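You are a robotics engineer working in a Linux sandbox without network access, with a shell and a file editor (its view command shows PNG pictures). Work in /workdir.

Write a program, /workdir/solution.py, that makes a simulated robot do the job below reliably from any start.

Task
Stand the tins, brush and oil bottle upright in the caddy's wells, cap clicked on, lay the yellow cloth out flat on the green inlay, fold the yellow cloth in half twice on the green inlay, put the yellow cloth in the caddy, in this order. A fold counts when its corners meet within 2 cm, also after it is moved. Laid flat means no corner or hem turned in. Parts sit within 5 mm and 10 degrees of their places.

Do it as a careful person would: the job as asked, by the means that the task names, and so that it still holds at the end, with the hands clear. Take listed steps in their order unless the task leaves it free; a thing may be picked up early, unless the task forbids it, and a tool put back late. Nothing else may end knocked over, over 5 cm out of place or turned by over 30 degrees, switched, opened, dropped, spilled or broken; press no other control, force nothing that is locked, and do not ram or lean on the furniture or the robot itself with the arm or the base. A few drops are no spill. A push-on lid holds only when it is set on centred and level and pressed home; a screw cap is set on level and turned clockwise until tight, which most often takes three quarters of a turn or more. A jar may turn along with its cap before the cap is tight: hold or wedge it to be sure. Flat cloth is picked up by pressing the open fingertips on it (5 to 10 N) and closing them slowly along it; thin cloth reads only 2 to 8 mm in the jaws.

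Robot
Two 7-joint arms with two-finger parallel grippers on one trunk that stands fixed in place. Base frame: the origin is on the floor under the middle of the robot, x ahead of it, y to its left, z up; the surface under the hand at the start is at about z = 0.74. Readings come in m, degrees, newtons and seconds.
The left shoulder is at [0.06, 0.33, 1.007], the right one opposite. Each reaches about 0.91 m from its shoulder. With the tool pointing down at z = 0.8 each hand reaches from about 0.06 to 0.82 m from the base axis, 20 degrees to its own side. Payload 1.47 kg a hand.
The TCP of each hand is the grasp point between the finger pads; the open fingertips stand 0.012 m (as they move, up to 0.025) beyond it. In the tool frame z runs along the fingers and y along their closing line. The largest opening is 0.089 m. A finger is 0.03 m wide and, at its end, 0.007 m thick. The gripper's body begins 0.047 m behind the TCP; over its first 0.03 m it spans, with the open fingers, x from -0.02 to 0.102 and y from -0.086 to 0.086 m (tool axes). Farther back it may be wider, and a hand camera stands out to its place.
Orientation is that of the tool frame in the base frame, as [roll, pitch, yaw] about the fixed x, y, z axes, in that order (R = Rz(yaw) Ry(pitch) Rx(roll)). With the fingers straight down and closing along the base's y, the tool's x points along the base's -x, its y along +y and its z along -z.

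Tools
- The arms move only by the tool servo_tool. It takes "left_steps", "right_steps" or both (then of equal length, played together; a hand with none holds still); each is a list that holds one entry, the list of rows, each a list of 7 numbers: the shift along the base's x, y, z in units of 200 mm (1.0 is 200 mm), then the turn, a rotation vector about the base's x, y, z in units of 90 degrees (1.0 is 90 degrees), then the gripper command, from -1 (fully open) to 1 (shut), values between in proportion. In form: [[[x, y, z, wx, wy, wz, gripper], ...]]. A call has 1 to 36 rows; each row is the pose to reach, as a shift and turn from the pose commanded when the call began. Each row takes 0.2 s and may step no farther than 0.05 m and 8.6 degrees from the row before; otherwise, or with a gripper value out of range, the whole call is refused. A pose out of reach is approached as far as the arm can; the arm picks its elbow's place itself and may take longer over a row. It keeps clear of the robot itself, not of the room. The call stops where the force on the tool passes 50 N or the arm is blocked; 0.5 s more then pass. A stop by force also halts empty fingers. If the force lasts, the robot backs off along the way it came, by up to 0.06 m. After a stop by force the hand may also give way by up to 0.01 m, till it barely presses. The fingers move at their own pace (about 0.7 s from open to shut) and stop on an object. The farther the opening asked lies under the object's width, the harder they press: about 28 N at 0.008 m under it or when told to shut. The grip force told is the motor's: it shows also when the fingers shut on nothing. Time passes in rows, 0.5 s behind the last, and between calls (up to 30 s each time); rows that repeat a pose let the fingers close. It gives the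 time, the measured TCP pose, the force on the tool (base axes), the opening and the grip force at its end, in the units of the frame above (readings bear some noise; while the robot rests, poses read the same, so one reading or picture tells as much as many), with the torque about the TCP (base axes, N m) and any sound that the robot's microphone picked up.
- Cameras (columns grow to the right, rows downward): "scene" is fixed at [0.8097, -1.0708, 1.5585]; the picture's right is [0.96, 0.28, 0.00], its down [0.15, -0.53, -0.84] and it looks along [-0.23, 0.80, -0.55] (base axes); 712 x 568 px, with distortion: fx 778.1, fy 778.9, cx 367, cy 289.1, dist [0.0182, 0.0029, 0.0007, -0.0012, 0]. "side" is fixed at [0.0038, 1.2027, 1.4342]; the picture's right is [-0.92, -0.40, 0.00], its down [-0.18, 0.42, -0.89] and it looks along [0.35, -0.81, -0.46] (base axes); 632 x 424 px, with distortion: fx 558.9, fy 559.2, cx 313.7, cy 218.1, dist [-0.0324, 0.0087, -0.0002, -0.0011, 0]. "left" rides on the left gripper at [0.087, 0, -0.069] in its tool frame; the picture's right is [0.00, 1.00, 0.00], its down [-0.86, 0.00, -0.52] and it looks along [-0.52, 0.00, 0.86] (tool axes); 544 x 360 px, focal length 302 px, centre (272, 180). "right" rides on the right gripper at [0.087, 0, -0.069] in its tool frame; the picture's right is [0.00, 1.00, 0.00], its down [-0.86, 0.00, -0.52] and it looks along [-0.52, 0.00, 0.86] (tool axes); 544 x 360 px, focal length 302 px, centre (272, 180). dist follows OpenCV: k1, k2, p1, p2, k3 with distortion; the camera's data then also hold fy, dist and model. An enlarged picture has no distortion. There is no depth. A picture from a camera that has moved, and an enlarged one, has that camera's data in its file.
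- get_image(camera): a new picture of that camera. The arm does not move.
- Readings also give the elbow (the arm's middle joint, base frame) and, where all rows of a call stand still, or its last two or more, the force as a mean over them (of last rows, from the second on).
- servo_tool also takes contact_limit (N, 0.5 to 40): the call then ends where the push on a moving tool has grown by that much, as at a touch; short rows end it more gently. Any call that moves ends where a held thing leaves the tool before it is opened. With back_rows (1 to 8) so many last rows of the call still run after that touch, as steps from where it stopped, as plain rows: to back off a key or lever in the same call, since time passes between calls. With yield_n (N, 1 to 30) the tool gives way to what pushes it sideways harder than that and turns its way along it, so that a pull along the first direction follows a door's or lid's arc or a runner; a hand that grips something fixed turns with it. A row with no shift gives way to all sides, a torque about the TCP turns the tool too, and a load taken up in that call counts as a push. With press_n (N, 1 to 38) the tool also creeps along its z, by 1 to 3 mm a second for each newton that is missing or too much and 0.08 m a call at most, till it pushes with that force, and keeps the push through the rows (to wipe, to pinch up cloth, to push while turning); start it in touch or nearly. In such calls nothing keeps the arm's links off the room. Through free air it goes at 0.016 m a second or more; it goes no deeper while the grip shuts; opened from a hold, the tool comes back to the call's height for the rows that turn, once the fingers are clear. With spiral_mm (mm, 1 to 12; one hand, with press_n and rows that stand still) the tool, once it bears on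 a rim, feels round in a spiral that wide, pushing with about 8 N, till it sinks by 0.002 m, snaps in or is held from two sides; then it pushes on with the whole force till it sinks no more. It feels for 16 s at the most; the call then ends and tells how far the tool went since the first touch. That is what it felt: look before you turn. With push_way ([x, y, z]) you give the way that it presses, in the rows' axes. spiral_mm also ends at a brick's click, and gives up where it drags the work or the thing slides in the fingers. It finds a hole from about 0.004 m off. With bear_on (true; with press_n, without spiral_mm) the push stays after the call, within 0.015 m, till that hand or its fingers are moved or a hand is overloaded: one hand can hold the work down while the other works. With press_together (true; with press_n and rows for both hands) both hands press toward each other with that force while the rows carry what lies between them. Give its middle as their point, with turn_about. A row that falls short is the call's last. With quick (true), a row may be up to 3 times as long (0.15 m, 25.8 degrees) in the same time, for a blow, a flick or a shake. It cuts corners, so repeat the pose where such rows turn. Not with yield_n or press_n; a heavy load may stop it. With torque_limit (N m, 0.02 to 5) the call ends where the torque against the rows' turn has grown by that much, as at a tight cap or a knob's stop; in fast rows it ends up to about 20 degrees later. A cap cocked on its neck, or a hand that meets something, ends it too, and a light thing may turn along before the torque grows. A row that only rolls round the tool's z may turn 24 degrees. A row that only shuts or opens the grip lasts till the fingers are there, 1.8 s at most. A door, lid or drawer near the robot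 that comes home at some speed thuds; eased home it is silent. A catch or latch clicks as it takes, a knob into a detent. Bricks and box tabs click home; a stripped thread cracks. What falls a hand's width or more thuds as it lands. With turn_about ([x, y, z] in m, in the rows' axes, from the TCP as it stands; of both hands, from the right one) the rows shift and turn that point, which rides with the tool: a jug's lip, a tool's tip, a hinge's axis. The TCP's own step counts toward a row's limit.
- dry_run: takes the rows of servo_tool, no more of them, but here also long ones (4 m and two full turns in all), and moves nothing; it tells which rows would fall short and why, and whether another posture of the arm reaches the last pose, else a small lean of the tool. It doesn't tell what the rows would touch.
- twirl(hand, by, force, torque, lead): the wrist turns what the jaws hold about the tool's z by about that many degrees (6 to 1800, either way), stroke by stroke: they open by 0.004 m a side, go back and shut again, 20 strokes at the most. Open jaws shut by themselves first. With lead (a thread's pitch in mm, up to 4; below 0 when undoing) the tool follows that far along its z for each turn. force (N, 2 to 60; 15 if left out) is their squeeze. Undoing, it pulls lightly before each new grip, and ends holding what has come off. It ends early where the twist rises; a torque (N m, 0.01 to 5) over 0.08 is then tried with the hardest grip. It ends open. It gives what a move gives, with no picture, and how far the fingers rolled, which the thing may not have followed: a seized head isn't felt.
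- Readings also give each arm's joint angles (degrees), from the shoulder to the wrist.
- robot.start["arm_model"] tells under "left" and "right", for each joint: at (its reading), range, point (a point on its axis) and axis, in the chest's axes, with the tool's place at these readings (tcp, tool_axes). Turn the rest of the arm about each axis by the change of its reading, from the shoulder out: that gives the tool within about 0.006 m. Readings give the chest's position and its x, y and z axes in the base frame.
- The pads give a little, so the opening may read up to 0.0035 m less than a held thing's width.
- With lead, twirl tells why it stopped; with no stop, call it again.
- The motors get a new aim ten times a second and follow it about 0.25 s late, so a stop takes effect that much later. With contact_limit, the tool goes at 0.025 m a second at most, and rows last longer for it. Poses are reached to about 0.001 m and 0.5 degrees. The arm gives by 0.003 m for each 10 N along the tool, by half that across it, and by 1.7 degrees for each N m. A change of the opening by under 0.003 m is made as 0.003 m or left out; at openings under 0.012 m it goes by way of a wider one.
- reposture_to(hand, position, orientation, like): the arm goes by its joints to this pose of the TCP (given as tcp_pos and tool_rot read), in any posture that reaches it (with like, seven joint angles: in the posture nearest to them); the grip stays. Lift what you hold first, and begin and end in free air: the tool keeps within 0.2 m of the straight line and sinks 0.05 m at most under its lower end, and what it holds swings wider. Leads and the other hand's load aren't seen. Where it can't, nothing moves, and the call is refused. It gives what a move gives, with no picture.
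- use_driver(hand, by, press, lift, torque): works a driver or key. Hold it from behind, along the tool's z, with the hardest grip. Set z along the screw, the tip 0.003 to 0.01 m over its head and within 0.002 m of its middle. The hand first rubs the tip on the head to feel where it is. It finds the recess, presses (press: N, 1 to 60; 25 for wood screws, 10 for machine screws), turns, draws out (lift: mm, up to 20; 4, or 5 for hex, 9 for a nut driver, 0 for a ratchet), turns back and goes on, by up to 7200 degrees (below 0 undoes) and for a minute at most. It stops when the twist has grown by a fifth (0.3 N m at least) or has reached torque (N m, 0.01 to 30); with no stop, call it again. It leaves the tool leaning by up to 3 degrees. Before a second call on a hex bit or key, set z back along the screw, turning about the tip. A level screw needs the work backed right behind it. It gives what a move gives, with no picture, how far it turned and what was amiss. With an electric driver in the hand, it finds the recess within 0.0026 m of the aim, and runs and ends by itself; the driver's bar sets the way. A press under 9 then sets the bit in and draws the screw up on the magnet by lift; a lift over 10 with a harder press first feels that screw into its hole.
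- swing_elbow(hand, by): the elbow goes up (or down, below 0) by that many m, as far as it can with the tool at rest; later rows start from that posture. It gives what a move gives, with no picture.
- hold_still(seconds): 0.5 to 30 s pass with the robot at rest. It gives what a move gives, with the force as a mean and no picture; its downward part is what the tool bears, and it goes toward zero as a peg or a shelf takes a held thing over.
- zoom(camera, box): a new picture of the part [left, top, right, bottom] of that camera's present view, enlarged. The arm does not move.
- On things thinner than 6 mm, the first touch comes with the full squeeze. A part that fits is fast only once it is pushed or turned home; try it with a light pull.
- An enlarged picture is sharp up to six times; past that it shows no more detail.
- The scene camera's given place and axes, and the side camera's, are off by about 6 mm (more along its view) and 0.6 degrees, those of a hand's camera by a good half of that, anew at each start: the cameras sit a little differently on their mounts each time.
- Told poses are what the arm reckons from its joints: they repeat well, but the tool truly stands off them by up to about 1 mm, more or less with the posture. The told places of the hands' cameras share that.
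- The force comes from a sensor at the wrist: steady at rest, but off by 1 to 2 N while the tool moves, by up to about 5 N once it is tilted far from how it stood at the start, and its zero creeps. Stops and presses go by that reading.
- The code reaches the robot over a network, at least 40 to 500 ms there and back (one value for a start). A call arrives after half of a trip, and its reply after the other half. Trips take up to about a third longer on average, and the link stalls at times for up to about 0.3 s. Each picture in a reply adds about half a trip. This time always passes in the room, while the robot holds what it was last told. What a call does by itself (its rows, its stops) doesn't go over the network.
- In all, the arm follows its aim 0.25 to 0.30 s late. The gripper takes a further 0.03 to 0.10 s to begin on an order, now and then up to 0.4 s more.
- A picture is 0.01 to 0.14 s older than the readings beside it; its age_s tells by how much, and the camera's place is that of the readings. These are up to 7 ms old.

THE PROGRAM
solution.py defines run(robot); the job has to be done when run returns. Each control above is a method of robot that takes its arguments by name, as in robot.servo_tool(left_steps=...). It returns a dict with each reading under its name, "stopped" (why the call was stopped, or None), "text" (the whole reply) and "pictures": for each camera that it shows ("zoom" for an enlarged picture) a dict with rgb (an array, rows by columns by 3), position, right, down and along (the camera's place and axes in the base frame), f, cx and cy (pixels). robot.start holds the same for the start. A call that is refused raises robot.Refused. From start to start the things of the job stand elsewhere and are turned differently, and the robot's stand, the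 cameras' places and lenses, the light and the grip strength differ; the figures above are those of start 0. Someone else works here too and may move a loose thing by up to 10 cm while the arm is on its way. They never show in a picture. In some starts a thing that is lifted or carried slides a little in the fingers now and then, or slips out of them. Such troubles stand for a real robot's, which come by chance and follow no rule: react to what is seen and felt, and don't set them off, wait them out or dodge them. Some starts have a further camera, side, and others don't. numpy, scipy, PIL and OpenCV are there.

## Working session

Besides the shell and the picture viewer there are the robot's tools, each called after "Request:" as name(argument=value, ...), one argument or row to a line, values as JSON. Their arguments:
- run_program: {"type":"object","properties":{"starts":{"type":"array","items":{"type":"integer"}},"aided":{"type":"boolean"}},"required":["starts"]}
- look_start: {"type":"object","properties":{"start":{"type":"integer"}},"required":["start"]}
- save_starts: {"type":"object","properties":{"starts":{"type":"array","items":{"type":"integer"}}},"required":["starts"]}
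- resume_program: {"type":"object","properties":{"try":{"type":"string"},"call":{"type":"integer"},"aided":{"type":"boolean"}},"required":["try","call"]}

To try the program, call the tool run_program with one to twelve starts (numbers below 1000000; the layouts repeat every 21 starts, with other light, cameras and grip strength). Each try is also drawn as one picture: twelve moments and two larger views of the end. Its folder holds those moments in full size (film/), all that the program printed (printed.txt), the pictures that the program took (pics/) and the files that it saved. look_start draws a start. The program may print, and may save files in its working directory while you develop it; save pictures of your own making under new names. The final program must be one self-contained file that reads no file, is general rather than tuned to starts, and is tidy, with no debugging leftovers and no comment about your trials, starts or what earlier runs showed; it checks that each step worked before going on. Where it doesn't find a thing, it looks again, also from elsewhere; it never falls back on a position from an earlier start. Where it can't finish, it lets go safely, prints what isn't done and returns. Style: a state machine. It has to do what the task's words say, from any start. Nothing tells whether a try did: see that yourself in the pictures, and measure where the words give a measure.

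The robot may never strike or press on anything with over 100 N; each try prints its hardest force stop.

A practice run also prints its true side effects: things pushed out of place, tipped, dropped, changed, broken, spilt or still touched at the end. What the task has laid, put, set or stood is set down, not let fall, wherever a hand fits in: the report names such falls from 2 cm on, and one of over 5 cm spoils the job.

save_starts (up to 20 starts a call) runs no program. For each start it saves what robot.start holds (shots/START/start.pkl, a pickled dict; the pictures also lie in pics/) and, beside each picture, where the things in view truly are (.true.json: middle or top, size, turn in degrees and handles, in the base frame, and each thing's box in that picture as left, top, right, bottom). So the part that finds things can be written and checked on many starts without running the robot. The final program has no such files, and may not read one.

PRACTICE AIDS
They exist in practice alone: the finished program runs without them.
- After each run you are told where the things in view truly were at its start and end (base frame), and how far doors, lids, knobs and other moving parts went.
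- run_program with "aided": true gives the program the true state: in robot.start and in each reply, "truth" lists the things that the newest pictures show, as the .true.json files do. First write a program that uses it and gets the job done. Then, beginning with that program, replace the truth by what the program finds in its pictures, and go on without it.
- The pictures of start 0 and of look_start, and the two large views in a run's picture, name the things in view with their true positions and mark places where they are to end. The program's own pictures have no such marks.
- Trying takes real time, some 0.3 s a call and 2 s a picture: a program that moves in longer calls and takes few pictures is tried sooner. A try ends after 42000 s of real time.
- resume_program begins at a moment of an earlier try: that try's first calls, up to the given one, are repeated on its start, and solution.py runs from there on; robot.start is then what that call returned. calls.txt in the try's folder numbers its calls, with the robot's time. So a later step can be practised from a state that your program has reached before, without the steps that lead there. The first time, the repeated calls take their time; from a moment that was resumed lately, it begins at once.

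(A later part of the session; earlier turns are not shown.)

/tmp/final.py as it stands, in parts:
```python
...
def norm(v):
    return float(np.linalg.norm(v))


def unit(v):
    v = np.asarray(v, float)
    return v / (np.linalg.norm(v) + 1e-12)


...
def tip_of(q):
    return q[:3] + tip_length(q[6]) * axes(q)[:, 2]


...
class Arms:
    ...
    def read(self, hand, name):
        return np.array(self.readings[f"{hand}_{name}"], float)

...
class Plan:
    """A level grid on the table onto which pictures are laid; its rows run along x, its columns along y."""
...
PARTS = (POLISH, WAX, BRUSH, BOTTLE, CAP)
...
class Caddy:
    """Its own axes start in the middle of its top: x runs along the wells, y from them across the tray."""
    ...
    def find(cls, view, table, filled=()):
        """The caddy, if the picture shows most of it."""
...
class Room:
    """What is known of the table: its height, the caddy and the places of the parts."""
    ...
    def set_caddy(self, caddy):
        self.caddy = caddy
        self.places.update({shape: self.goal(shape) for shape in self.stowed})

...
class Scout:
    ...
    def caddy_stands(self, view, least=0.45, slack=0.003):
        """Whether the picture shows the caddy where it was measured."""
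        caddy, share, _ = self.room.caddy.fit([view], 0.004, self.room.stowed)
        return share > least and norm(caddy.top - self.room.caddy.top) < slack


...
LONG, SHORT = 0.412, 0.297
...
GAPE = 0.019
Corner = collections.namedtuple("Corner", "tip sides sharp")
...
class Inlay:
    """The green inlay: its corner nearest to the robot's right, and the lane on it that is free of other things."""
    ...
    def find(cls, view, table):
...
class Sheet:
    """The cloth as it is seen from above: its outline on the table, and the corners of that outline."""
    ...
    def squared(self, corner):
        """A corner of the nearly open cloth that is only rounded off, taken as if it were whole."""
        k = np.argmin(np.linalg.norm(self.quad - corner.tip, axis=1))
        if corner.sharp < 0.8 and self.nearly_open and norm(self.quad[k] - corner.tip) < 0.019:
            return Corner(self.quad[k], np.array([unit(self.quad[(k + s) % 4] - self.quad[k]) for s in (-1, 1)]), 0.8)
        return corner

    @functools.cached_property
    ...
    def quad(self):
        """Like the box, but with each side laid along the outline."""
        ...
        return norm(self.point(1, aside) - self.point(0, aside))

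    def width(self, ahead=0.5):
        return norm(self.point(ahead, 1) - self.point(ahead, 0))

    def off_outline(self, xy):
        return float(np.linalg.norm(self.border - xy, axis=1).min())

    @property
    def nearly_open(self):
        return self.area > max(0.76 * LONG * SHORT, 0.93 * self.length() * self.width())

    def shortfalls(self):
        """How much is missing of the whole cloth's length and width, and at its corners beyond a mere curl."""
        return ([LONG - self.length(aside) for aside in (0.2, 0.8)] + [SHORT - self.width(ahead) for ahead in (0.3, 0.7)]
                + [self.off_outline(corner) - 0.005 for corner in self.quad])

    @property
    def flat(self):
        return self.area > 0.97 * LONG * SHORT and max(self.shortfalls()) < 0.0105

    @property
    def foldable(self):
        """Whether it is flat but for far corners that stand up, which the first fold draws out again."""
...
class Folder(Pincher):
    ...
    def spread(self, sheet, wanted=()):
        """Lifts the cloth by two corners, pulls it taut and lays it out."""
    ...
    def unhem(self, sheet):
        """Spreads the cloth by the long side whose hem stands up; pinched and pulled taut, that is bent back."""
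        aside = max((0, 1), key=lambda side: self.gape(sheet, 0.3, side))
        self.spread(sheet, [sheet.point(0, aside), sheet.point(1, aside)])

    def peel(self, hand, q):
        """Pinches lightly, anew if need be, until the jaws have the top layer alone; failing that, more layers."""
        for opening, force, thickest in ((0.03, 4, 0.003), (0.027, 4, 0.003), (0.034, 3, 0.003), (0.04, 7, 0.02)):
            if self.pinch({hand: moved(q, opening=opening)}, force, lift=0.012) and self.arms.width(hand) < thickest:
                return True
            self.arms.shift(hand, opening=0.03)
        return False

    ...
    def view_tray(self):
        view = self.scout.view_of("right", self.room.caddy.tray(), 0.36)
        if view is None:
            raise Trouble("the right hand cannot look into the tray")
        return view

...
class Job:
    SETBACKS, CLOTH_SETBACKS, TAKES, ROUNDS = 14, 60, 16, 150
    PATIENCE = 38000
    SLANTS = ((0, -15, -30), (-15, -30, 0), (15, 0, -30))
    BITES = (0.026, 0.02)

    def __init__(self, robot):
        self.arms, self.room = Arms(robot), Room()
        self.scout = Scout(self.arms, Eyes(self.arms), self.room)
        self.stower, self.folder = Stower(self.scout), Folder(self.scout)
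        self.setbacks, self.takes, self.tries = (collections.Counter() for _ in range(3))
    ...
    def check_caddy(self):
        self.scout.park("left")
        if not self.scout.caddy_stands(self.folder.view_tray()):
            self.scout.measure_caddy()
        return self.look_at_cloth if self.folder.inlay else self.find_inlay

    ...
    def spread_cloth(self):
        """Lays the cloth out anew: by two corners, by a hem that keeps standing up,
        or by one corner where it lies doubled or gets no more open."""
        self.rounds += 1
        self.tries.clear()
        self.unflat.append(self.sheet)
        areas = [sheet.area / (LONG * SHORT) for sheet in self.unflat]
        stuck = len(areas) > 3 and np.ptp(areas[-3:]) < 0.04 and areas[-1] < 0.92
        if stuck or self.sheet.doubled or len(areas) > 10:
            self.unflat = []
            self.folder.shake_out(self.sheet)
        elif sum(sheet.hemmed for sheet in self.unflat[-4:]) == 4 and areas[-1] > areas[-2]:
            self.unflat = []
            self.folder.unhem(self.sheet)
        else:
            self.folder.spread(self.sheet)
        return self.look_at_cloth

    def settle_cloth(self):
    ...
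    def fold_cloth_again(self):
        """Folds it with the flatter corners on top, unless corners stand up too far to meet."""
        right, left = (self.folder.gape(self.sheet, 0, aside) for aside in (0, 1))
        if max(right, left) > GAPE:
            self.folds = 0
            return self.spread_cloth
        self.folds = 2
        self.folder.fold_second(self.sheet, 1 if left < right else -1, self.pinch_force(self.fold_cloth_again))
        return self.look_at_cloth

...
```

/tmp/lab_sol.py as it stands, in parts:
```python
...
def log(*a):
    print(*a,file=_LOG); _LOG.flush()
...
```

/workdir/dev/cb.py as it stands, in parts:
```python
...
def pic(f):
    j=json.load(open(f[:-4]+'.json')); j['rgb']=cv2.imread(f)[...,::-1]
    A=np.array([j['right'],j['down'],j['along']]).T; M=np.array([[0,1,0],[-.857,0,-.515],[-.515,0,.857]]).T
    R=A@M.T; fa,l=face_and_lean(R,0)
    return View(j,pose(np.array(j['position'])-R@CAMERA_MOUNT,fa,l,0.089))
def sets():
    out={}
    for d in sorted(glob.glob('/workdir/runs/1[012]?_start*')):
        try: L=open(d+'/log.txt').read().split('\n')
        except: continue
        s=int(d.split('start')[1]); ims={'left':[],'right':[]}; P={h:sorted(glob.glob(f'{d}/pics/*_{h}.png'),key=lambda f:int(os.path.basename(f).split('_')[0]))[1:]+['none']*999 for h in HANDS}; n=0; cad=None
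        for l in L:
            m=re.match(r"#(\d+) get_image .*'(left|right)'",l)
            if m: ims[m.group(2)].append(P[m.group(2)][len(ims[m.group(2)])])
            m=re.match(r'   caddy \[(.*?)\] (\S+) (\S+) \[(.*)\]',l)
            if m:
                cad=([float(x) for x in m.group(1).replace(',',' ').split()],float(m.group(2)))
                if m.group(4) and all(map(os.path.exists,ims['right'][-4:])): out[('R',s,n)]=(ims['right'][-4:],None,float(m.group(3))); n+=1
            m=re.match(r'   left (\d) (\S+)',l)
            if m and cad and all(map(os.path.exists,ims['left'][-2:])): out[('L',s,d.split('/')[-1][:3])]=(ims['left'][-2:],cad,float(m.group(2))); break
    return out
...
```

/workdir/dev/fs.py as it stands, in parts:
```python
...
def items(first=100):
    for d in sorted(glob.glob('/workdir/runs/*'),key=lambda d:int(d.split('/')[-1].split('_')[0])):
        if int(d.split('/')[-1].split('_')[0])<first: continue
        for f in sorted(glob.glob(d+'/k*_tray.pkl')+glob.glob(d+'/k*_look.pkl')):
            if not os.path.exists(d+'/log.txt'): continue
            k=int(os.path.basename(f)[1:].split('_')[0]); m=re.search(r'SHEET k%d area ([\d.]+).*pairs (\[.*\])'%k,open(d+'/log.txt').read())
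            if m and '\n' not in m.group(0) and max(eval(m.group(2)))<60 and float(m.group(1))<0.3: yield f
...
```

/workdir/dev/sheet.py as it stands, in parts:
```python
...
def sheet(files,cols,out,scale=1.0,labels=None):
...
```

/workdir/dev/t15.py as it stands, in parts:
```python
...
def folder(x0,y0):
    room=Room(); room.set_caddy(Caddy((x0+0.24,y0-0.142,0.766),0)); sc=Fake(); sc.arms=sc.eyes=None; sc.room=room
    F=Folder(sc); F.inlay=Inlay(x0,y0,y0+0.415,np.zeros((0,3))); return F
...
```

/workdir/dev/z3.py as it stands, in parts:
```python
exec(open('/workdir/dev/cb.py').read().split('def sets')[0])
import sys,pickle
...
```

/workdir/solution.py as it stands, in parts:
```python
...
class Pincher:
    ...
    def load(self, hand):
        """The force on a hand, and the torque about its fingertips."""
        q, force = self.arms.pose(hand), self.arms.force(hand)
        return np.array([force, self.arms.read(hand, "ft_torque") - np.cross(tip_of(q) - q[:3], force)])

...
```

```bash
cd /workdir; cat > dev/z4.py <<'E'
import glob,re,numpy as np
rows=[]
for d in sorted(glob.glob('runs/*_start*'),key=lambda d:int(d[5:].split('_')[0])):
    if int(d[5:].split('_')[0])<104: continue
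    try: L=open(d+'/log.txt').read().split('\n')
    except: continue
    prev=state=None; cur=None
    for l in L:
        if l.startswith('====='): prev,state=state,l.split()[1]
        m=re.match(r'   SHEET k(\d+) area (\S+) L (\[.*?\]) W (\[.*?\]).* c (\[\[.*\]\]) pairs (.*)',l)
        if m:
            a=float(m.group(2)); c=np.array(eval(m.group(5))); p=eval(m.group(6))
            if prev=='fold_cloth' and state=='look_at_cloth' and 0.47<a<0.55 and max(p[:2])<45:
                o=np.argsort(c[:,1]); r,lf=c[o[:2]],c[o[2:]]
                cur=dict(d=d[5:].replace('start',''),h=[int(r[:,2].max()),int(lf[:,2].max())],p=[round(float(np.linalg.norm(x[0]-x[1]))) for x in (r,lf)],g=[],after=[],W=m.group(4)); rows.append(cur)
            elif cur and a<0.31 and max(p)<70: cur['after'].append(f"{'T' if state=='check_cloth' else ''}{max(p)}(z{int(np.ptp(c[:,2]))})")
            elif cur and not 0.47<a<0.55: cur=None
        m=re.match(r'   GAPE (\S+)',l)
        if m and cur: cur['g'].append(round(float(m.group(1))))
for r in sorted(rows,key=lambda r:max(r['h']+r['p'])):
    if r['after'] and max(r['h']+r['p'])>=12: print(r['d'],'h',r['h'],'p',r['p'],'g',r['g'],' '.join(r['after'][:4]))
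lo=[r for r in rows if r['after'] and max(r['h']+r['p'])<12]; print(len(lo),sum(int(re.match(r'T?(\d+)',r['after'][0]).group(1))<=20 for r in lo))
E
python3 dev/z4.py
```

```text
108_63 h [12, 6] p [9, 10] g [] 19(z10) 19(z9) 16(z12)
122_88 h [2, 5] p [2, 12] g [] 45(z8)
122_101 h [2, 12] p [2, 11] g [] 10(z4) 10(z4) 8(z4) 8(z4)
124_112 h [5, 12] p [5, 12] g [6, 13, 10] 26(z5) 25(z6) 25(z6)
122_102 h [10, 2] p [13, 7] g [] 15(z11) 15(z9) 16(z12) 16(z12)
120_89 h [3, 0] p [9, 14] g [] 16(z4) 17(z4) 17(z4) 17(z5)
122_94 h [0, 14] p [6, 15] g [] 15(z2)
124_111 h [13, 15] p [12, 15] g [13, 18, 15, 19] 18(z15) T16(z15) 16(z15)
105_48 h [11, 1] p [18, 3] g [] 19(z14) 19(z13) T30(z14)
108_59 h [17, 16] p [18, 12] g [] 23(z20) 20(z17) 19(z17)
108_60 h [6, 7] p [19, 5] g [] 18(z13) 17(z10) 25(z10) 25(z10)
108_62 h [0, 13] p [4, 20] g [] 13(z8) 12(z7) 28(z5) 29(z5)
120_83 h [17, 14] p [20, 15] g [] 30(z19) 28(z17) 28(z17)
122_96 h [19, 2] p [21, 1] g [] 15(z5)
120_84 h [17, 6] p [22, 4] g [] 28(z25) 27(z16) 28(z17)
108_64 h [0, 21] p [2, 23] g [] 13(z1) 13(z1) 7(z3)
108_66 h [1, 1] p [15, 27] g [] 25(z1) 25(z1) 54(z2) 49(z7)
122_97 h [17, 5] p [28, 10] g [] 15(z6) 16(z6) 13(z7) 13(z7)
120_81 h [9, 15] p [36, 26] g [] 40(z13)
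28 24
```

```bash
cd /workdir; cat > dev/z5.py <<'E'
import glob,re,numpy as np
rows=[]
for d in sorted(glob.glob('runs/*_start*'),key=lambda d:int(d[5:].split('_')[0])):
    if int(d[5:].split('_')[0])<95: continue
    try: L=open(d+'/log.txt').read().split('\n')
    except: continue
    last=None; ch=None; near=None
    for l in L:
        m=re.match(r'   inlay (\S+)',l)
        if m: near=float(m.group(1))
        m=re.match(r'   choose \S+ \S+ \S+ (.*)',l)
        if m: ch=eval(m.group(1))
        m=re.match(r'   SHEET k(\d+) area (\S+) .*?short (\[.*?\])? ?over',l)
        if m:
            sh=eval(m.group(3)) if m.group(3) else None
            if last and ch and near and last[0]>0.93 and last[1] and max(last[1][4:6])>10 and max(last[1][:4])<14:
                rows.append((max(last[1][4:6]),d[5:].replace('start',''),m.group(1),last[1][4:],''.join('N' if c[0][0]<near+0.15 else 'F' for c in ch),[c[1] for c in ch],'->',float(m.group(2)),sh and sh[4:]))
            last=(float(m.group(2)),sh); ch=None
for r in sorted(rows,key=lambda r:(r[4],r[0])): print(*r)
E
python3 dev/z5.py | head -70
```

```text
13 124_104 17 [13, -4, -2, -1] FF [0.8, 0.91] -> 1.004 [8, -3, -3, -4]
15 122_95 9 [15, -2, -2, -1] FN [1.0, 1.0] -> 0.604 None
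16 122_95 24 [16, -3, -4, 0] FN [1.0, 0.88] -> 0.86 [16, 19, 4, -4]
11 122_95 6 [11, 0, 3, -4] NN [1.0, 0.0] -> 0.965 [0, 0, -3, 19]
11 122_82 20 [11, -2, -2, 6] NN [1.0, 0.8] -> 0.994 [1, -1, -3, -3]
```

```bash
cd /workdir; python3 - <<'E'
def sub(p,a,b):
    s=open(p).read(); assert s.count(a)==1,(p,a,s.count(a)); open(p,'w').write(s.replace(a,b))
J='src/90_job.py'
sub(J,"if max(right, left) > GAPE:","if min(right, left) > GAPE or max(right, left) > 1.4 * GAPE:")
sub(J,"caddy_stands(self.folder.view_tray()):","caddy_stands(self.folder.view_tray(), 0.6, 0.003 if self.folder.inlay else 0.001):")
sub(J,'''"""Lays the cloth out anew: by two corners, by a hem that keeps standing up,''','''"""Lays the cloth out anew: by two corners, by a hem or a corner that keeps standing up,''')
sub(J,'''            self.folder.unhem(self.sheet)
''','''            self.folder.unhem(self.sheet)
        elif sum(sheet.dog_eared for sheet in self.unflat[-3:]) == 3:
            self.unflat = []
            self.folder.uncurl(self.sheet)
''')
C='src/70_cloth.py'
sub(C,'''            return Corner(self.quad[k], np.array([unit(self.quad[(k + s) % 4] - self.quad[k]) for s in (-1, 1)]), 0.8)
        return corner
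''','''            return self.whole_corner(k)
        return corner

    def whole_corner(self, k):
        return Corner(self.quad[k], np.array([unit(self.quad[(k + s) % 4] - self.quad[k]) for s in (-1, 1)]), 0.8)
''')
sub(C,'''    @property
    def skew(self):
''','''    @property
    def dog_eared(self):
        """Whether it lies open but for the tip of a near corner that is turned in."""
        return self.area > 0.92 * LONG * SHORT and 0.0105 < max(self.shortfalls()[4:6]) < 0.026

    @property
    def skew(self):
''')
sub('src/80_folder.py','''    def peel(self, hand, q):
''','''    def uncurl(self, sheet):
        """Spreads the cloth by its near corners; one that is turned in is pinched as if it were whole, to bend it back."""
        sheet.corners = [sheet.whole_corner(k) for k in range(4)]
        self.spread(sheet, sheet.quad[:2])

    def peel(self, hand, q):
''')
E
cat > dev/z6.py <<'E'
exec(open('/workdir/dev/cb.py').read().split('def sets')[0])
exec(open('/workdir/src/90_job.py').read())
d='runs/129_start138/pics/'
class S: pass
room=Room(); room.stowed=list(PARTS); room.set_caddy(Caddy((0.6,-0.32,0.766),0))
sc=Scout(None,None,room); F=Folder(sc); F.inlay=Inlay.find(pic(d+'205_left.png'),0.74); I=F.inlay
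plan=Plan((I.near-0.1,I.right-0.3),(I.near+0.62,I.right+0.6),0.001)
J=Job.__new__(Job); J.folder=F; J.rounds=0; J.tries=collections.Counter(); J.unflat=[]
F.approach=lambda *a:True; F.pinch=lambda poses,f:print('  pinch',[tip_of(q)[:2].round(3).tolist() for q in poses.values()]); F.holds=lambda h:True; F.set_down=lambda:None
for n in (2436,2463,2491,2524):
    J.sheet=Sheet.find([pic(d+f'{n}_left.png')],plan,0.742); print(n,J.sheet.dog_eared,J.sheet.quad.round(3).tolist()); J.spread_cloth()
E
python3 dev/z6.py; dev/final.sh; cp /tmp/final.py dev/final_131.py; sed 's/PATIENCE = 38000/PATIENCE = 10200/' /tmp/final.py > solution.py; diff dev/final_129.py solution.py | grep -c '^[<>]'; python3 -B -c "import solution"; grep -nE "\blog[a-z0-9]*\(|keep\(|truth|DBG|pickle" solution.py | grep -v np.log
```

```text
2436 True [[0.37299999594688416, -0.11599999666213989], [0.37599998712539673, 0.16899999976158142], [0.7799999713897705, 0.15299999713897705], [0.777999997138977, -0.13500000536441803]]
  pinch [[0.764, 0.135], [0.768, -0.111]]
2463 True [[0.3790000081062317, -0.10400000214576721], [0.3959999978542328, 0.1899999976158142], [0.796999990940094, 0.15600000321865082], [0.7889999747276306, -0.1340000033378601]]
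  pinch [[0.787, 0.137], [0.777, -0.108]]
2491 True [[0.39800000190734863, -0.10700000077486038], [0.40700000524520874, 0.18700000643730164], [0.8069999814033508, 0.16099999845027924], [0.8069999814033508, -0.13099999725818634]]
  pinch [[0.417, 0.17], [0.409, -0.091]]
2524 True [[0.39100000262260437, -0.10300000011920929], [0.4099999964237213, 0.19099999964237213], [0.8080000281333923, 0.1550000011920929], [0.8040000200271606, -0.13699999451637268]]
  pinch [[0.798, 0.136], [0.795, -0.118]]
55
```

Request:
run_program(
  starts=[150,151,152,153,154,155,156,157,158,159,160,161],
  aided=false,
)

```text
start 150: the program ran to its end; ended at 976 s after 489 calls; force stops 0; side effects: none; picture: runs/131_start150/film.png
truly, at the start (base frame, m): polish tin middle [0.477, -0.29, 0.762], turned -89.0 degrees; wax tin middle [0.442, -0.466, 0.762], turned 124.0 degrees; oil bottle middle [0.481, -0.375, 0.782], turned -159.0 degrees; dusting brush middle [0.534, -0.073, 0.748], turned 31.0 degrees; black bottle cap middle [0.413, -0.381, 0.749], turned 166.0 degrees; yellow cloth middle [0.641, 0.004, 0.762], its own corners [[0.575, 0.069, 0.741], [0.52, -0.007, 0.753], [0.699, -0.084, 0.741], [0.67, 0.06, 0.751]], 22% lying open; green inlay top [0.688, 0.177, 0.74], turned -90.0 degrees; caddy top [0.648, -0.288, 0.745], turned -90.0 degrees; caddy middle [0.648, -0.321, 0.753], turned -90.0 degrees
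truly, at the end (base frame, m): polish tin middle [0.559, -0.417, 0.767], turned -89.0 degrees; wax tin middle [0.628, -0.418, 0.767], turned 124.0 degrees; oil bottle middle [0.691, -0.419, 0.787], turned -160.0 degrees; dusting brush middle [0.746, -0.418, 0.789], turned 60.0 degrees; black bottle cap middle [0.691, -0.419, 0.822], turned -117.0 degrees; yellow cloth middle [0.648, -0.29, 0.749], its own corners [[0.741, -0.211, 0.747], [0.742, -0.211, 0.749], [0.746, -0.214, 0.748], [0.744, -0.225, 0.746]], 26% lying open; green inlay top [0.688, 0.177, 0.74], turned -90.0 degrees; caddy top [0.648, -0.288, 0.745], turned -90.0 degrees; blue t-shirt middle [0.595, 0.332, 0.762], its own corners (two of the hem, then the upper outer ends) [[0.544, 0.309, 0.743], [0.599, 0.338, 0.742], [0.627, 0.27, 0.741], [0.551, 0.447, 0.741]], the middle of its top edge [0.64, 0.367, 0.742], 22% lying open; caddy middle [0.648, -0.321, 0.753], turned -90.0 degrees
The job is done.

start 151: the program ran to its end; ended at 1000 s after 519 calls; force stops 0; side effects: none; picture: runs/131_start151/film.png
truly, at the start (base frame, m): polish tin middle [0.455, -0.124, 0.762], turned -156.0 degrees; wax tin middle [0.447, -0.205, 0.762], turned 150.0 degrees; oil bottle middle [0.472, -0.319, 0.782], turned -13.0 degrees; dusting brush middle [0.471, 0.047, 0.748], turned -21.0 degrees; black bottle cap middle [0.472, -0.363, 0.749], turned 174.0 degrees; yellow cloth middle [0.668, 0.17, 0.758], its own corners [[0.614, 0.218, 0.741], [0.579, 0.131, 0.756], [0.824, 0.132, 0.747], [0.693, 0.303, 0.741]], 27% lying open; green inlay top [0.688, 0.277, 0.74], turned -90.0 degrees; caddy top [0.648, -0.188, 0.745], turned -90.0 degrees; caddy middle [0.648, -0.221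, 0.753], turned -90.0 degrees
truly, at the end (base frame, m): polish tin middle [0.558, -0.317, 0.767], turned -156.0 degrees; wax tin middle [0.628, -0.316, 0.767], turned 150.0 degrees; oil bottle middle [0.691, -0.318, 0.787], turned -13.0 degrees; dusting brush middle [0.747, -0.317, 0.789], turned -60.0 degrees; black bottle cap middle [0.691, -0.318, 0.822], turned -114.0 degrees; yellow cloth middle [0.647, -0.19, 0.749], its own corners [[0.543, -0.121, 0.751], [0.547, -0.128, 0.747], [0.549, -0.119, 0.748], [0.549, -0.117, 0.749]], 26% lying open; green inlay top [0.688, 0.277, 0.74], turned -90.0 degrees; caddy top [0.648, -0.188, 0.745], turned -90.0 degrees; blue t-shirt middle [0.595, 0.432, 0.762], its own corners (two of the hem, then the upper outer ends) [[0.544, 0.409, 0.743], [0.599, 0.438, 0.742], [0.627, 0.37, 0.741], [0.551, 0.547, 0.741]], the middle of its top edge [0.64, 0.467, 0.742], 22% lying open
The job is done.

start 152: the program ran to its end; ended at 1585 s after 837 calls; force stops 0; side effects: none; picture: runs/131_start152/film.png
truly, at the start (base frame, m): polish tin middle [0.492, -0.244, 0.762], turned -87.0 degrees; wax tin middle [0.458, -0.33, 0.762], turned -12.0 degrees; oil bottle middle [0.524, -0.349, 0.782], turned 143.0 degrees; dusting brush middle [0.5, -0.144, 0.748], turned 35.0 degrees; black bottle cap middle [0.503, -0.458, 0.749], turned 160.0 degrees; yellow cloth middle [0.699, 0.021, 0.756], its own corners [[0.645, 0.07, 0.741], [0.58, 0.041, 0.757], [0.754, -0.1, 0.743], [0.743, 0.064, 0.742]], 23% lying open; green inlay top [0.738, 0.177, 0.74], turned -90.0 degrees; caddy top [0.698, -0.288, 0.745], turned -90.0 degrees; caddy middle [0.698, -0.321, 0.753], turned -90.0 degrees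; blue t-shirt middle [0.645, 0.332, 0.762], its own corners (two of the hem, then the upper outer ends) [[0.594, 0.309, 0.743], [0.649, 0.338, 0.742], [0.677, 0.27, 0.741], [0.601, 0.447, 0.741]], the middle of its top edge [0.69, 0.367, 0.742], 22% lying open
truly, at the end (base frame, m): polish tin middle [0.611, -0.419, 0.767], turned -87.0 degrees; wax tin middle [0.678, -0.42, 0.767], turned -12.0 degrees; oil bottle middle [0.741, -0.419, 0.787], turned 141.0 degrees; dusting brush middle [0.797, -0.418, 0.789], turned 45.0 degrees; black bottle cap middle [0.741, -0.419, 0.822], turned -88.0 degrees; yellow cloth middle [0.696, -0.291, 0.749], its own corners [[0.591, -0.23, 0.748], [0.595, -0.225, 0.752], [0.596, -0.218, 0.746], [0.595, -0.23, 0.749]], 26% lying open; green inlay top [0.738, 0.177, 0.74], turned -90.0 degrees; caddy top [0.698, -0.288, 0.745], turned -90.0 degrees; blue t-shirt middle [0.645, 0.332, 0.762], its own corners (two of the hem, then the upper outer ends) [[0.594, 0.308, 0.743], [0.649, 0.338, 0.742], [0.679, 0.27, 0.741], [0.601, 0.447, 0.741]], the middle of its top edge [0.69, 0.367, 0.742], 22% lying open
The job is done.

start 153: the program ran to its end; ended at 1123 s after 573 calls; force stops 0; side effects: none; picture: runs/131_start153/film.png
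truly, at the start (base frame, m): polish tin middle [0.454, -0.289, 0.762], turned -121.0 degrees; wax tin middle [0.469, -0.441, 0.762], turned 24.0 degrees; oil bottle middle [0.449, -0.355, 0.782], turned -83.0 degrees; dusting brush middle [0.565, -0.086, 0.748], turned 16.0 degrees; black bottle cap middle [0.387, -0.392, 0.749], turned -175.0 degrees; yellow cloth middle [0.671, -0.044, 0.762], its own corners [[0.627, 0.011, 0.741], [0.565, -0.023, 0.76], [0.737, -0.134, 0.742], [0.729, 0.043, 0.741]], 20% lying open; green inlay top [0.688, 0.177, 0.74], turned -90.0 degrees; caddy top [0.648, -0.288, 0.745], turned -90.0 degrees; blue t-shirt middle [0.595, 0.332, 0.762], its own corners (two of the hem, then the upper outer ends) [[0.544, 0.309, 0.743], [0.599, 0.338, 0.742], [0.627, 0.27, 0.741], [0.551, 0.447, 0.741]], the middle of its top edge [0.64, 0.367, 0.742], 22% lying open; caddy middle [0.648, -0.32, 0.753], turned -90.0 degrees
truly, at the end (base frame, m): polish tin middle [0.56, -0.418, 0.767], turned -121.0 degrees; wax tin middle [0.628, -0.418, 0.767], turned 24.0 degrees; oil bottle middle [0.691, -0.417, 0.787], turned -83.0 degrees; dusting brush middle [0.746, -0.418, 0.789], turned 125.0 degrees; black bottle cap middle [0.691, -0.417, 0.822], turned -146.0 degrees; yellow cloth middle [0.645, -0.289, 0.749], its own corners [[0.547, -0.217, 0.747], [0.549, -0.219, 0.746], [0.543, -0.226, 0.746], [0.545, -0.219, 0.748]], 26% lying open; green inlay top [0.688, 0.177, 0.74], turned -90.0 degrees; caddy top [0.648, -0.288, 0.745], turned -90.0 degrees; blue t-shirt middle [0.596, 0.332, 0.762], its own corners (two of the hem, then the upper outer ends) [[0.545, 0.308, 0.743], [0.599, 0.338, 0.742], [0.631, 0.27, 0.741], [0.551, 0.447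, 0.741]], the middle of its top edge [0.64, 0.368, 0.742], 22% lying open; caddy middle [0.648, -0.32, 0.753], turned -90.0 degrees
Setback: the right hand did not arrive (stopped in row 13 (right hand): the held thing left the tool; the commanded pose is now the measured one)
The job is done.

start 154: the program ran to its end; ended at 1238 s after 539 calls; force stops 0; side effects: none; picture: runs/131_start154/film.png
truly, at the start (base frame, m): polish tin middle [0.439, -0.23, 0.762], turned -92.0 degrees; wax tin middle [0.478, -0.295, 0.762], turned -85.0 degrees; oil bottle middle [0.432, -0.451, 0.782], turned 28.0 degrees; dusting brush middle [0.497, -0.063, 0.748], turned -4.0 degrees; black bottle cap middle [0.445, -0.37, 0.749], turned 129.0 degrees; yellow cloth middle [0.687, -0.032, 0.758], its own corners [[0.623, 0.006, 0.741], [0.564, -0.059, 0.748], [0.799, -0.103, 0.741], [0.744, 0.097, 0.741]], 28% lying open; green inlay top [0.688, 0.177, 0.74], turned -90.0 degrees; caddy top [0.648, -0.288, 0.745], turned -90.0 degrees; caddy middle [0.648, -0.321, 0.753], turned -90.0 degrees; blue t-shirt middle [0.595, 0.332, 0.762], its own corners (two of the hem, then the upper outer ends) [[0.544, 0.309, 0.743], [0.599, 0.338, 0.742], [0.627, 0.27, 0.741], [0.551, 0.447, 0.741]], the middle of its top edge [0.64, 0.367, 0.742], 22% lying open
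truly, at the end (base frame, m): polish tin middle [0.56, -0.418, 0.767], turned -91.0 degrees; wax tin middle [0.628, -0.419, 0.767], turned -85.0 degrees; oil bottle middle [0.691, -0.419, 0.787], turned 19.0 degrees; dusting brush middle [0.747, -0.418, 0.789], turned -63.0 degrees; black bottle cap middle [0.691, -0.419, 0.822], turned -130.0 degrees; yellow cloth middle [0.647, -0.289, 0.749], its own corners [[0.55, -0.217, 0.749], [0.55, -0.217, 0.75], [0.546, -0.218, 0.751], [0.545, -0.225, 0.746]], 27% lying open; green inlay top [0.688, 0.177, 0.74], turned -90.0 degrees; caddy top [0.648, -0.288, 0.745], turned -90.0 degrees; blue t-shirt middle [0.595, 0.332, 0.762], its own corners (two of the hem, then the upper outer ends) [[0.544, 0.309, 0.743], [0.599, 0.338, 0.742], [0.627, 0.27, 0.741], [0.551, 0.447, 0.741]], the middle of its top edge [0.64, 0.367, 0.742], 22% lying open; caddy middle [0.648, -0.321, 0.753], turned -90.0 degrees
Setback: the right hand did not arrive (stopped in row 6 (right hand): the held thing left the tool; the commanded pose is now the measured one)
Setback: the right hand did not arrive (stopped in row 5 (right hand): the held thing left the tool; the commanded pose is now the measured one)
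The job is done.

start 155: the program ran to its end; ended at 1145 s after 623 calls; force stops 0; side effects: none; picture: runs/131_start155/film.png
truly, at the start (base frame, m): polish tin middle [0.412, -0.123, 0.762], turned -95.0 degrees; wax tin middle [0.397, -0.222, 0.762], turned -104.0 degrees; oil bottle middle [0.393, -0.307, 0.782], turned 162.0 degrees; dusting brush middle [0.441, 0.049, 0.748], turned -13.0 degrees; black bottle cap middle [0.407, -0.356, 0.749], turned -128.0 degrees; yellow cloth middle [0.67, 0.08, 0.76], its own corners [[0.595, 0.115, 0.741], [0.545, 0.053, 0.756], [0.762, 0.009, 0.743], [0.688, 0.153, 0.753]], 24% lying open; green inlay top [0.638, 0.277, 0.74], turned -90.0 degrees; caddy top [0.598, -0.188, 0.745], turned -90.0 degrees; caddy middle [0.598, -0.22, 0.753], turned -90.0 degrees; blue t-shirt middle [0.545, 0.432, 0.762], its own corners (two of the hem, then the upper outer ends) [[0.494, 0.409, 0.743], [0.549, 0.438, 0.742], [0.577, 0.37, 0.741], [0.501, 0.547, 0.741]], the middle of its top edge [0.59, 0.467, 0.742], 22% lying open
truly, at the end (base frame, m): polish tin middle [0.51, -0.32, 0.767], turned -91.0 degrees; wax tin middle [0.579, -0.32, 0.767], turned -51.0 degrees; oil bottle middle [0.641, -0.319, 0.787], turned 163.0 degrees; dusting brush middle [0.696, -0.317, 0.789], turned -75.0 degrees; black bottle cap middle [0.641, -0.319, 0.822], turned -120.0 degrees; yellow cloth middle [0.595, -0.188, 0.749], its own corners [[0.491, -0.12, 0.752], [0.493, -0.13, 0.746], [0.496, -0.117, 0.751], [0.497, -0.12, 0.752]], 25% lying open; green inlay top [0.638, 0.277, 0.74], turned -90.0 degrees; caddy top [0.597, -0.189, 0.745], turned -89.0 degrees; blue t-shirt middle [0.545, 0.432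, 0.762], its own corners (two of the hem, then the upper outer ends) [[0.494, 0.409, 0.743], [0.549, 0.438, 0.742], [0.577, 0.37, 0.741], [0.501, 0.547, 0.741]], the middle of its top edge [0.59, 0.467, 0.742], 22% lying open; caddy middle [0.597, -0.222, 0.753], turned -89.0 degrees
Setback: the right hand did not arrive (stopped in row 8 (right hand): the held thing left the tool; the commanded pose is now the measured one)
Setback: the right hand did not arrive (stopped in row 5 (right hand): the held thing left the tool; the commanded pose is now the measured one)
The job is done.

start 156: the program ran to its end; ended at 929 s after 510 calls; force stops 0; side effects: none; picture: runs/131_start156/film.png
truly, at the start (base frame, m): polish tin middle [0.358, -0.185, 0.762], turned -168.0 degrees; wax tin middle [0.33, -0.364, 0.762], turned 113.0 degrees; oil bottle middle [0.333, -0.301, 0.782], turned 73.0 degrees; dusting brush middle [0.463, -0.07, 0.748], turned 13.0 degrees; black bottle cap middle [0.326, -0.44, 0.749], turned 136.0 degrees; yellow cloth middle [0.486, 0.041, 0.757], its own corners [[0.405, 0.061, 0.741], [0.372, 0.008, 0.762], [0.581, -0.027, 0.741], [0.606, 0.154, 0.742]], 31% lying open; green inlay top [0.588, 0.227, 0.74], turned -90.0 degrees; caddy top [0.548, -0.238, 0.745], turned -90.0 degrees; caddy middle [0.548, -0.27, 0.753], turned -90.0 degrees; blue t-shirt middle [0.495, 0.382, 0.762], its own corners (two of the hem, then the upper outer ends) [[0.444, 0.359, 0.743], [0.499, 0.388, 0.742], [0.527, 0.32, 0.741], [0.451, 0.497, 0.741]], the middle of its top edge [0.54, 0.417, 0.742], 22% lying open
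truly, at the end (base frame, m): polish tin middle [0.46, -0.368, 0.767], turned -168.0 degrees; wax tin middle [0.529, -0.367, 0.767], turned 113.0 degrees; oil bottle middle [0.592, -0.367, 0.787], turned 164.0 degrees; dusting brush middle [0.646, -0.368, 0.789], turned 75.0 degrees; black bottle cap middle [0.592, -0.367, 0.822], turned 79.0 degrees; yellow cloth middle [0.547, -0.24, 0.749], its own corners [[0.643, -0.173, 0.746], [0.645, -0.17, 0.754], [0.642, -0.163, 0.751], [0.641, -0.165, 0.749]], 26% lying open; green inlay top [0.588, 0.227, 0.74], turned -90.0 degrees; caddy top [0.548, -0.238, 0.745], turned -90.0 degrees; blue t-shirt middle [0.495, 0.382, 0.762], its own corners (two of the hem, then the upper outer ends) [[0.444, 0.359, 0.743], [0.499, 0.388, 0.742], [0.527, 0.32, 0.741], [0.451, 0.497, 0.741]], the middle of its top edge [0.54, 0.417, 0.742], 22% lying open; caddy middle [0.548, -0.27, 0.753], turned -90.0 degrees
Setback: the right hand did not arrive (stopped in row 7 (right hand): the held thing left the tool; the commanded pose is now the measured one)
The job is done.

start 157: the program ran to its end; ended at 1156 s after 573 calls; force stops 0; side effects: none; picture: runs/131_start157/film.png
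truly, at the start (base frame, m): polish tin middle [0.365, -0.255, 0.762], turned -76.0 degrees; wax tin middle [0.352, -0.366, 0.762], turned -102.0 degrees; oil bottle middle [0.304, -0.251, 0.782], turned 91.0 degrees; dusting brush middle [0.396, -0.068, 0.748], turned 34.0 degrees; black bottle cap middle [0.313, -0.44, 0.749], turned 115.0 degrees; yellow cloth middle [0.548, 0.031, 0.762], its own corners [[0.48, 0.063, 0.741], [0.43, 0.006, 0.751], [0.61, -0.048, 0.741], [0.533, 0.08, 0.772]], 19% lying open; green inlay top [0.588, 0.177, 0.74], turned -90.0 degrees; caddy top [0.548, -0.288, 0.745], turned -90.0 degrees; caddy middle [0.548, -0.32, 0.753], turned -90.0 degrees
truly, at the end (base frame, m): polish tin middle [0.459, -0.418, 0.767], turned -76.0 degrees; wax tin middle [0.529, -0.418, 0.767], turned -102.0 degrees; oil bottle middle [0.592, -0.417, 0.787], turned 91.0 degrees; dusting brush middle [0.646, -0.417, 0.789], turned 76.0 degrees; black bottle cap middle [0.592, -0.417, 0.822], turned -140.0 degrees; yellow cloth middle [0.549, -0.288, 0.75], its own corners [[0.444, -0.218, 0.755], [0.447, -0.225, 0.746], [0.451, -0.219, 0.752], [0.453, -0.216, 0.754]], 26% lying open; green inlay top [0.588, 0.177, 0.74], turned -90.0 degrees; caddy top [0.548, -0.288, 0.745], turned -90.0 degrees; blue t-shirt middle [0.495, 0.332, 0.762], its own corners (two of the hem, then the upper outer ends) [[0.444, 0.309, 0.743], [0.499, 0.338, 0.742], [0.527, 0.27, 0.741], [0.451, 0.447, 0.741]], the middle of its top edge [0.54, 0.367, 0.742], 22% lying open; caddy middle [0.548, -0.32, 0.753], turned -90.0 degrees; folded blue t-shirt middle [0.478, 0.648, 0.771], turned -89.0 degrees; folded blue t-shirt middle [0.488, 0.652, 0.75], turned -91.0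 degrees
The job is done.

start 158: the program ran to its end; ended at 1213 s after 598 calls; force stops 0; side effects: none; picture: runs/131_start158/film.png
truly, at the start (base frame, m): polish tin middle [0.525, -0.227, 0.762], turned -102.0 degrees; wax tin middle [0.493, -0.313, 0.762], turned 132.0 degrees; oil bottle middle [0.501, -0.389, 0.782], turned -81.0 degrees; dusting brush middle [0.632, -0.111, 0.748], turned -24.0 degrees; black bottle cap middle [0.548, -0.379, 0.749], turned -19.0 degrees; yellow cloth middle [0.71, 0.01, 0.758], its own corners [[0.659, 0.048, 0.741], [0.607, 0.021, 0.768], [0.769, -0.113, 0.742], [0.78, 0.117, 0.744]], 26% lying open; green inlay top [0.738, 0.177, 0.74], turned -90.0 degrees; caddy top [0.698, -0.288, 0.745], turned -90.0 degrees; caddy middle [0.698, -0.32, 0.753], turned -90.0 degrees
truly, at the end (base frame, m): polish tin middle [0.608, -0.418, 0.767], turned -102.0 degrees; wax tin middle [0.678, -0.417, 0.767], turned 131.0 degrees; oil bottle middle [0.74, -0.418, 0.787], turned -81.0 degrees; dusting brush middle [0.797, -0.417, 0.789], turned -60.0 degrees; black bottle cap middle [0.74, -0.418, 0.822], turned 117.0 degrees; yellow cloth middle [0.697, -0.291, 0.749], its own corners [[0.597, -0.231, 0.746], [0.6, -0.224, 0.764], [0.596, -0.223, 0.756], [0.598, -0.222, 0.754]], 26% lying open; green inlay top [0.738, 0.177, 0.74], turned -90.0 degrees; caddy top [0.698, -0.288, 0.745], turned -90.0 degrees; blue t-shirt middle [0.645, 0.332, 0.762], its own corners (two of the hem, then the upper outer ends) [[0.594, 0.309, 0.743], [0.649, 0.338, 0.742], [0.677, 0.27, 0.741], [0.601, 0.447, 0.741]], the middle of its top edge [0.69, 0.367, 0.742], 22% lying open
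Setback: no way was found to carry the oil bottle
The job is done.

start 159: the program ran to its end; ended at 2320 s after 1069 calls; force stops 0; side effects: none; picture: runs/131_start159/film.png
truly, at the start (base frame, m): polish tin middle [0.385, -0.22, 0.762], turned 150.0 degrees; wax tin middle [0.411, -0.302, 0.762], turned 77.0 degrees; oil bottle middle [0.401, -0.422, 0.782], turned -117.0 degrees; dusting brush middle [0.476, -0.115, 0.748], turned -3.0 degrees; black bottle cap middle [0.35, -0.312, 0.749], turned 123.0 degrees; yellow cloth middle [0.622, -0.017, 0.757], its own corners [[0.582, 0.045, 0.741], [0.517, 0.008, 0.762], [0.657, -0.16, 0.742], [0.693, 0.071, 0.755]], 26% lying open; green inlay top [0.638, 0.177, 0.74], turned -90.0 degrees; caddy top [0.598, -0.288, 0.745], turned -90.0 degrees; caddy middle [0.598, -0.32, 0.753], turned -90.0 degrees
truly, at the end (base frame, m): polish tin middle [0.509, -0.418, 0.767], turned 146.0 degrees; wax tin middle [0.579, -0.417, 0.767], turned 77.0 degrees; oil bottle middle [0.64, -0.419, 0.787], turned -116.0 degrees; dusting brush middle [0.696, -0.419, 0.789], turned -75.0 degrees; black bottle cap middle [0.64, -0.419, 0.822], turned 102.0 degrees; yellow cloth middle [0.578, 0.048, 0.749], its own corners [[0.448, 0.17, 0.755], [0.636, 0.177, 0.776], [0.456, -0.073, 0.753], [0.665, -0.11, 0.768]], 46% lying open; green inlay top [0.638, 0.177, 0.74], turned -90.0 degrees; caddy top [0.598, -0.288, 0.745], turned -90.0 degrees; blue t-shirt middle [0.545, 0.332, 0.762], its own corners (two of the hem, then the upper outer ends) [[0.494, 0.309, 0.743], [0.549, 0.338, 0.742], [0.577, 0.27, 0.741], [0.501, 0.447, 0.741]], the middle of its top edge [0.59, 0.367, 0.742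], 22% lying open; caddy middle [0.598, -0.32, 0.753], turned -90.0 degrees; folded blue t-shirt middle [0.528, 0.648, 0.771], turned -89.0 degrees
Not done: the cloth is not folded and in the caddy.

start 160: the program ran to its end; ended at 1223 s after 546 calls; force stops 0; side effects: none; picture: runs/131_start160/film.png
truly, at the start (base frame, m): polish tin middle [0.467, -0.174, 0.762], turned -13.0 degrees; wax tin middle [0.411, -0.292, 0.762], turned 1.0 degrees; oil bottle middle [0.47, -0.281, 0.782], turned 25.0 degrees; dusting brush middle [0.51, 0.043, 0.748], turned 21.0 degrees; black bottle cap middle [0.425, -0.379, 0.749], turned 152.0 degrees; yellow cloth middle [0.634, 0.086, 0.762], its own corners [[0.572, 0.148, 0.741], [0.516, 0.092, 0.748], [0.701, 0.002, 0.741], [0.637, 0.131, 0.774]], 18% lying open; green inlay top [0.688, 0.277, 0.74], turned -90.0 degrees; caddy top [0.648, -0.188, 0.745], turned -90.0 degrees; caddy middle [0.648, -0.22, 0.753], turned -90.0 degrees; blue t-shirt middle [0.595, 0.432, 0.762], its own corners (two of the hem, then the upper outer ends) [[0.544, 0.409, 0.743], [0.599, 0.438, 0.742], [0.627, 0.37, 0.741], [0.551, 0.547, 0.741]], the middle of its top edge [0.64, 0.467, 0.742], 22% lying open
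truly, at the end (base frame, m): polish tin middle [0.559, -0.317, 0.767], turned -14.0 degrees; wax tin middle [0.629, -0.317, 0.767], turned 1.0 degrees; oil bottle middle [0.691, -0.317, 0.787], turned 25.0 degrees; dusting brush middle [0.746, -0.318, 0.789], turned 60.0 degrees; black bottle cap middle [0.691, -0.317, 0.822], turned -94.0 degrees; yellow cloth middle [0.636, -0.189, 0.749], its own corners [[0.532, -0.129, 0.746], [0.536, -0.122, 0.751], [0.538, -0.12, 0.749], [0.535, -0.122, 0.746]], 26% lying open; green inlay top [0.688, 0.277, 0.74], turned -90.0 degrees; caddy top [0.648, -0.188, 0.745], turned -90.0 degrees; blue t-shirt middle [0.595, 0.432, 0.762], its own corners (two of the hem, then the upper outer ends) [[0.544, 0.409, 0.743], [0.599, 0.438, 0.742], [0.627, 0.37, 0.741], [0.551, 0.547, 0.741]], the middle of its top edge [0.64, 0.467, 0.742], 22% lying open
Setback: the polish tin has moved
The job is done.

start 161: the program ran to its end; ended at 871 s after 498 calls; force stops 0; side effects: none; picture: runs/131_start161/film.png
truly, at the start (base frame, m): polish tin middle [0.397, -0.172, 0.762], turned -141.0 degrees; wax tin middle [0.399, -0.354, 0.762], turned -179.0 degrees; oil bottle middle [0.41, -0.414, 0.782], turned -35.0 degrees; dusting brush middle [0.403, 0.003, 0.748], turned -14.0 degrees; black bottle cap middle [0.346, -0.107, 0.749], turned -164.0 degrees; yellow cloth middle [0.527, 0.049, 0.76], its own corners [[0.459, 0.07, 0.741], [0.447, -0.049, 0.748], [0.57, -0.025, 0.741], [0.535, 0.196, 0.751]], 22% lying open; green inlay top [0.638, 0.227, 0.74], turned -90.0 degrees; caddy top [0.598, -0.238, 0.745], turned -90.0 degrees; caddy middle [0.598, -0.27, 0.753], turned -90.0 degrees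; blue t-shirt middle [0.545, 0.382, 0.762], its own corners (two of the hem, then the upper outer ends) [[0.494, 0.359, 0.743], [0.549, 0.388, 0.742], [0.577, 0.32, 0.741], [0.501, 0.497, 0.741]], the middle of its top edge [0.59, 0.417, 0.742], 22% lying open
truly, at the end (base frame, m): polish tin middle [0.509, -0.367, 0.767], turned -142.0 degrees; wax tin middle [0.578, -0.367, 0.767], turned -176.0 degrees; oil bottle middle [0.641, -0.368, 0.787], turned -35.0 degrees; dusting brush middle [0.697, -0.369, 0.789], turned -75.0 degrees; black bottle cap middle [0.641, -0.368, 0.822], turned -82.0 degrees; yellow cloth middle [0.595, -0.239, 0.749], its own corners [[0.494, -0.176, 0.746], [0.496, -0.169, 0.755], [0.496, -0.166, 0.751], [0.496, -0.17, 0.749]], 26% lying open; green inlay top [0.638, 0.227, 0.74], turned -90.0 degrees; caddy top [0.598, -0.238, 0.745], turned -90.0 degrees; blue t-shirt middle [0.545, 0.382, 0.762], its own corners (two of the hem, then the upper outer ends) [[0.494, 0.359, 0.743], [0.549, 0.388, 0.742], [0.577, 0.32, 0.741], [0.501, 0.497, 0.741]], the middle of its top edge [0.59, 0.417, 0.742], 22% lying open; caddy middle [0.598, -0.27, 0.753], turned -90.0 degrees
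Setback: the polish tin has moved
The job is done.
```

```bash
cd /workdir; diff solution.py dev/final_131.py; cp dev/final_131.py solution.py
```

```text
2400c2400
<     PATIENCE = 10200
---
>     PATIENCE = 38000
```

```bash
cd /workdir; cmp solution.py dev/final_131.py && echo same; grep -n "PATIENCE =" solution.py; python3 -B -c "import solution; print(solution.run)"; grep -nE "\blog[a-z0-9]*\(|keep\(|truth|DBG|pickle|[^_]open\(" solution.py | grep -v np.log
timeout 100 python3 - <<'E'
import numpy as np,glob,os,json,cv2
C={150:[[741,-211,747],[742,-211,749],[746,-214,748],[744,-225,746]],151:[[543,-121,751],[547,-128,747],[549,-119,748],[549,-117,749]],
152:[[591,-230,748],[595,-225,752],[596,-218,746],[595,-230,749]],153:[[547,-217,747],[549,-219,746],[543,-226,746],[545,-219,748]],
154:[[550,-217,749],[550,-217,750],[546,-218,751],[545,-225,746]],155:[[491,-120,752],[493,-130,746],[496,-117,751],[497,-120,752]],
156:[[643,-173,746],[645,-170,754],[642,-163,751],[641,-165,749]],157:[[444,-218,755],[447,-225,746],[451,-219,752],[453,-216,754]],
158:[[597,-231,746],[600,-224,764],[596,-223,756],[598,-222,754]],160:[[532,-129,746],[536,-122,751],[538,-120,749],[535,-122,746]],
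161:[[494,-176,746],[496,-169,755],[496,-166,751],[496,-170,749]]}
P={150:((648,-321,0),[(559,-417),(628,-418),(691,-419),(746,-418)]),151:((648,-221,0),[(558,-317),(628,-316),(691,-318),(747,-317)]),
152:((698,-321,0),[(611,-419),(678,-420),(741,-419),(797,-418)]),153:((648,-320,0),[(560,-418),(628,-418),(691,-417),(746,-418)]),
154:((648,-321,0),[(560,-418),(628,-419),(691,-419),(747,-418)]),155:((597,-222,1),[(510,-320),(579,-320),(641,-319),(696,-317)]),
156:((548,-270,0),[(460,-368),(529,-367),(592,-367),(646,-368)]),157:((548,-320,0),[(459,-418),(529,-418),(592,-417),(646,-417)]),
158:((698,-320,0),[(608,-418),(678,-417),(740,-418),(797,-417)]),160:((648,-220,0),[(559,-317),(629,-317),(691,-317),(746,-318)]),
161:((598,-270,0),[(509,-367),(578,-367),(641,-368),(697,-369)])}
for s,c in C.items():
    c=np.array(c); (x,y,a),p=P[s]; w=(np.array([-89,-20,42,98])-97.5j)*np.exp(1j*np.radians(a))+x+1j*y
    print(s,'corners',np.linalg.norm(c[:,None]-c[None],axis=2).max().round(1),'parts',np.abs(w-np.array([u+1j*v for u,v in p])).max().round(1))
rows=[]
for s in range(150,162):
    num=lambda f:int(os.path.basename(f).split('_')[0])
    fs=sorted(glob.glob(f'runs/131_start{s}/pics/*.png'),key=num); T=[]; last=-9
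    for f in fs:
        if f.endswith('left.png') and num(f):
            j=json.load(open(f[:-4]+'.json'))
            if j['position'][2]>1.17 and j['along'][2]<-0.9:
                if num(f)-last>3: T.append(f)
                last=num(f)
    th=lambda f:cv2.resize(cv2.imread(f)[:,70:474],(146,130),interpolation=cv2.INTER_AREA)
    if s==159:
        U=[th(f) for f in T]; U+=[U[0]*0]*(-len(U)%10); cv2.imwrite('dev/z_159.png',np.vstack([np.hstack(U[k:k+10]) for k in range(0,len(U),10)])); continue
    r=np.hstack([th(f) for f in T[-8:]+[[f for f in fs if f.endswith('right.png')][-2]]]); cv2.putText(r,str(s),(2,14),0,0.5,(0,0,255),2); rows.append(r)
cv2.imwrite('dev/z_ok.png',np.vstack(rows))
E
```

```text
same
2400:    PATIENCE = 38000
<function run at 0x7f421a62de40>
150 corners 14.5 parts 1.5
151 corners 11.4 parts 2.5
152 corners 13.2 parts 2.1
153 corners 9.9 parts 1.1
154 corners 10.2 parts 1.1
155 corners 14.2 parts 1.1
156 corners 11.2 parts 2.1
157 corners 13.5 parts 2.1
158 corners 19.5 parts 1.1
160 corners 11.2 parts 1.1
161 corners 11.6 parts 1.8
```

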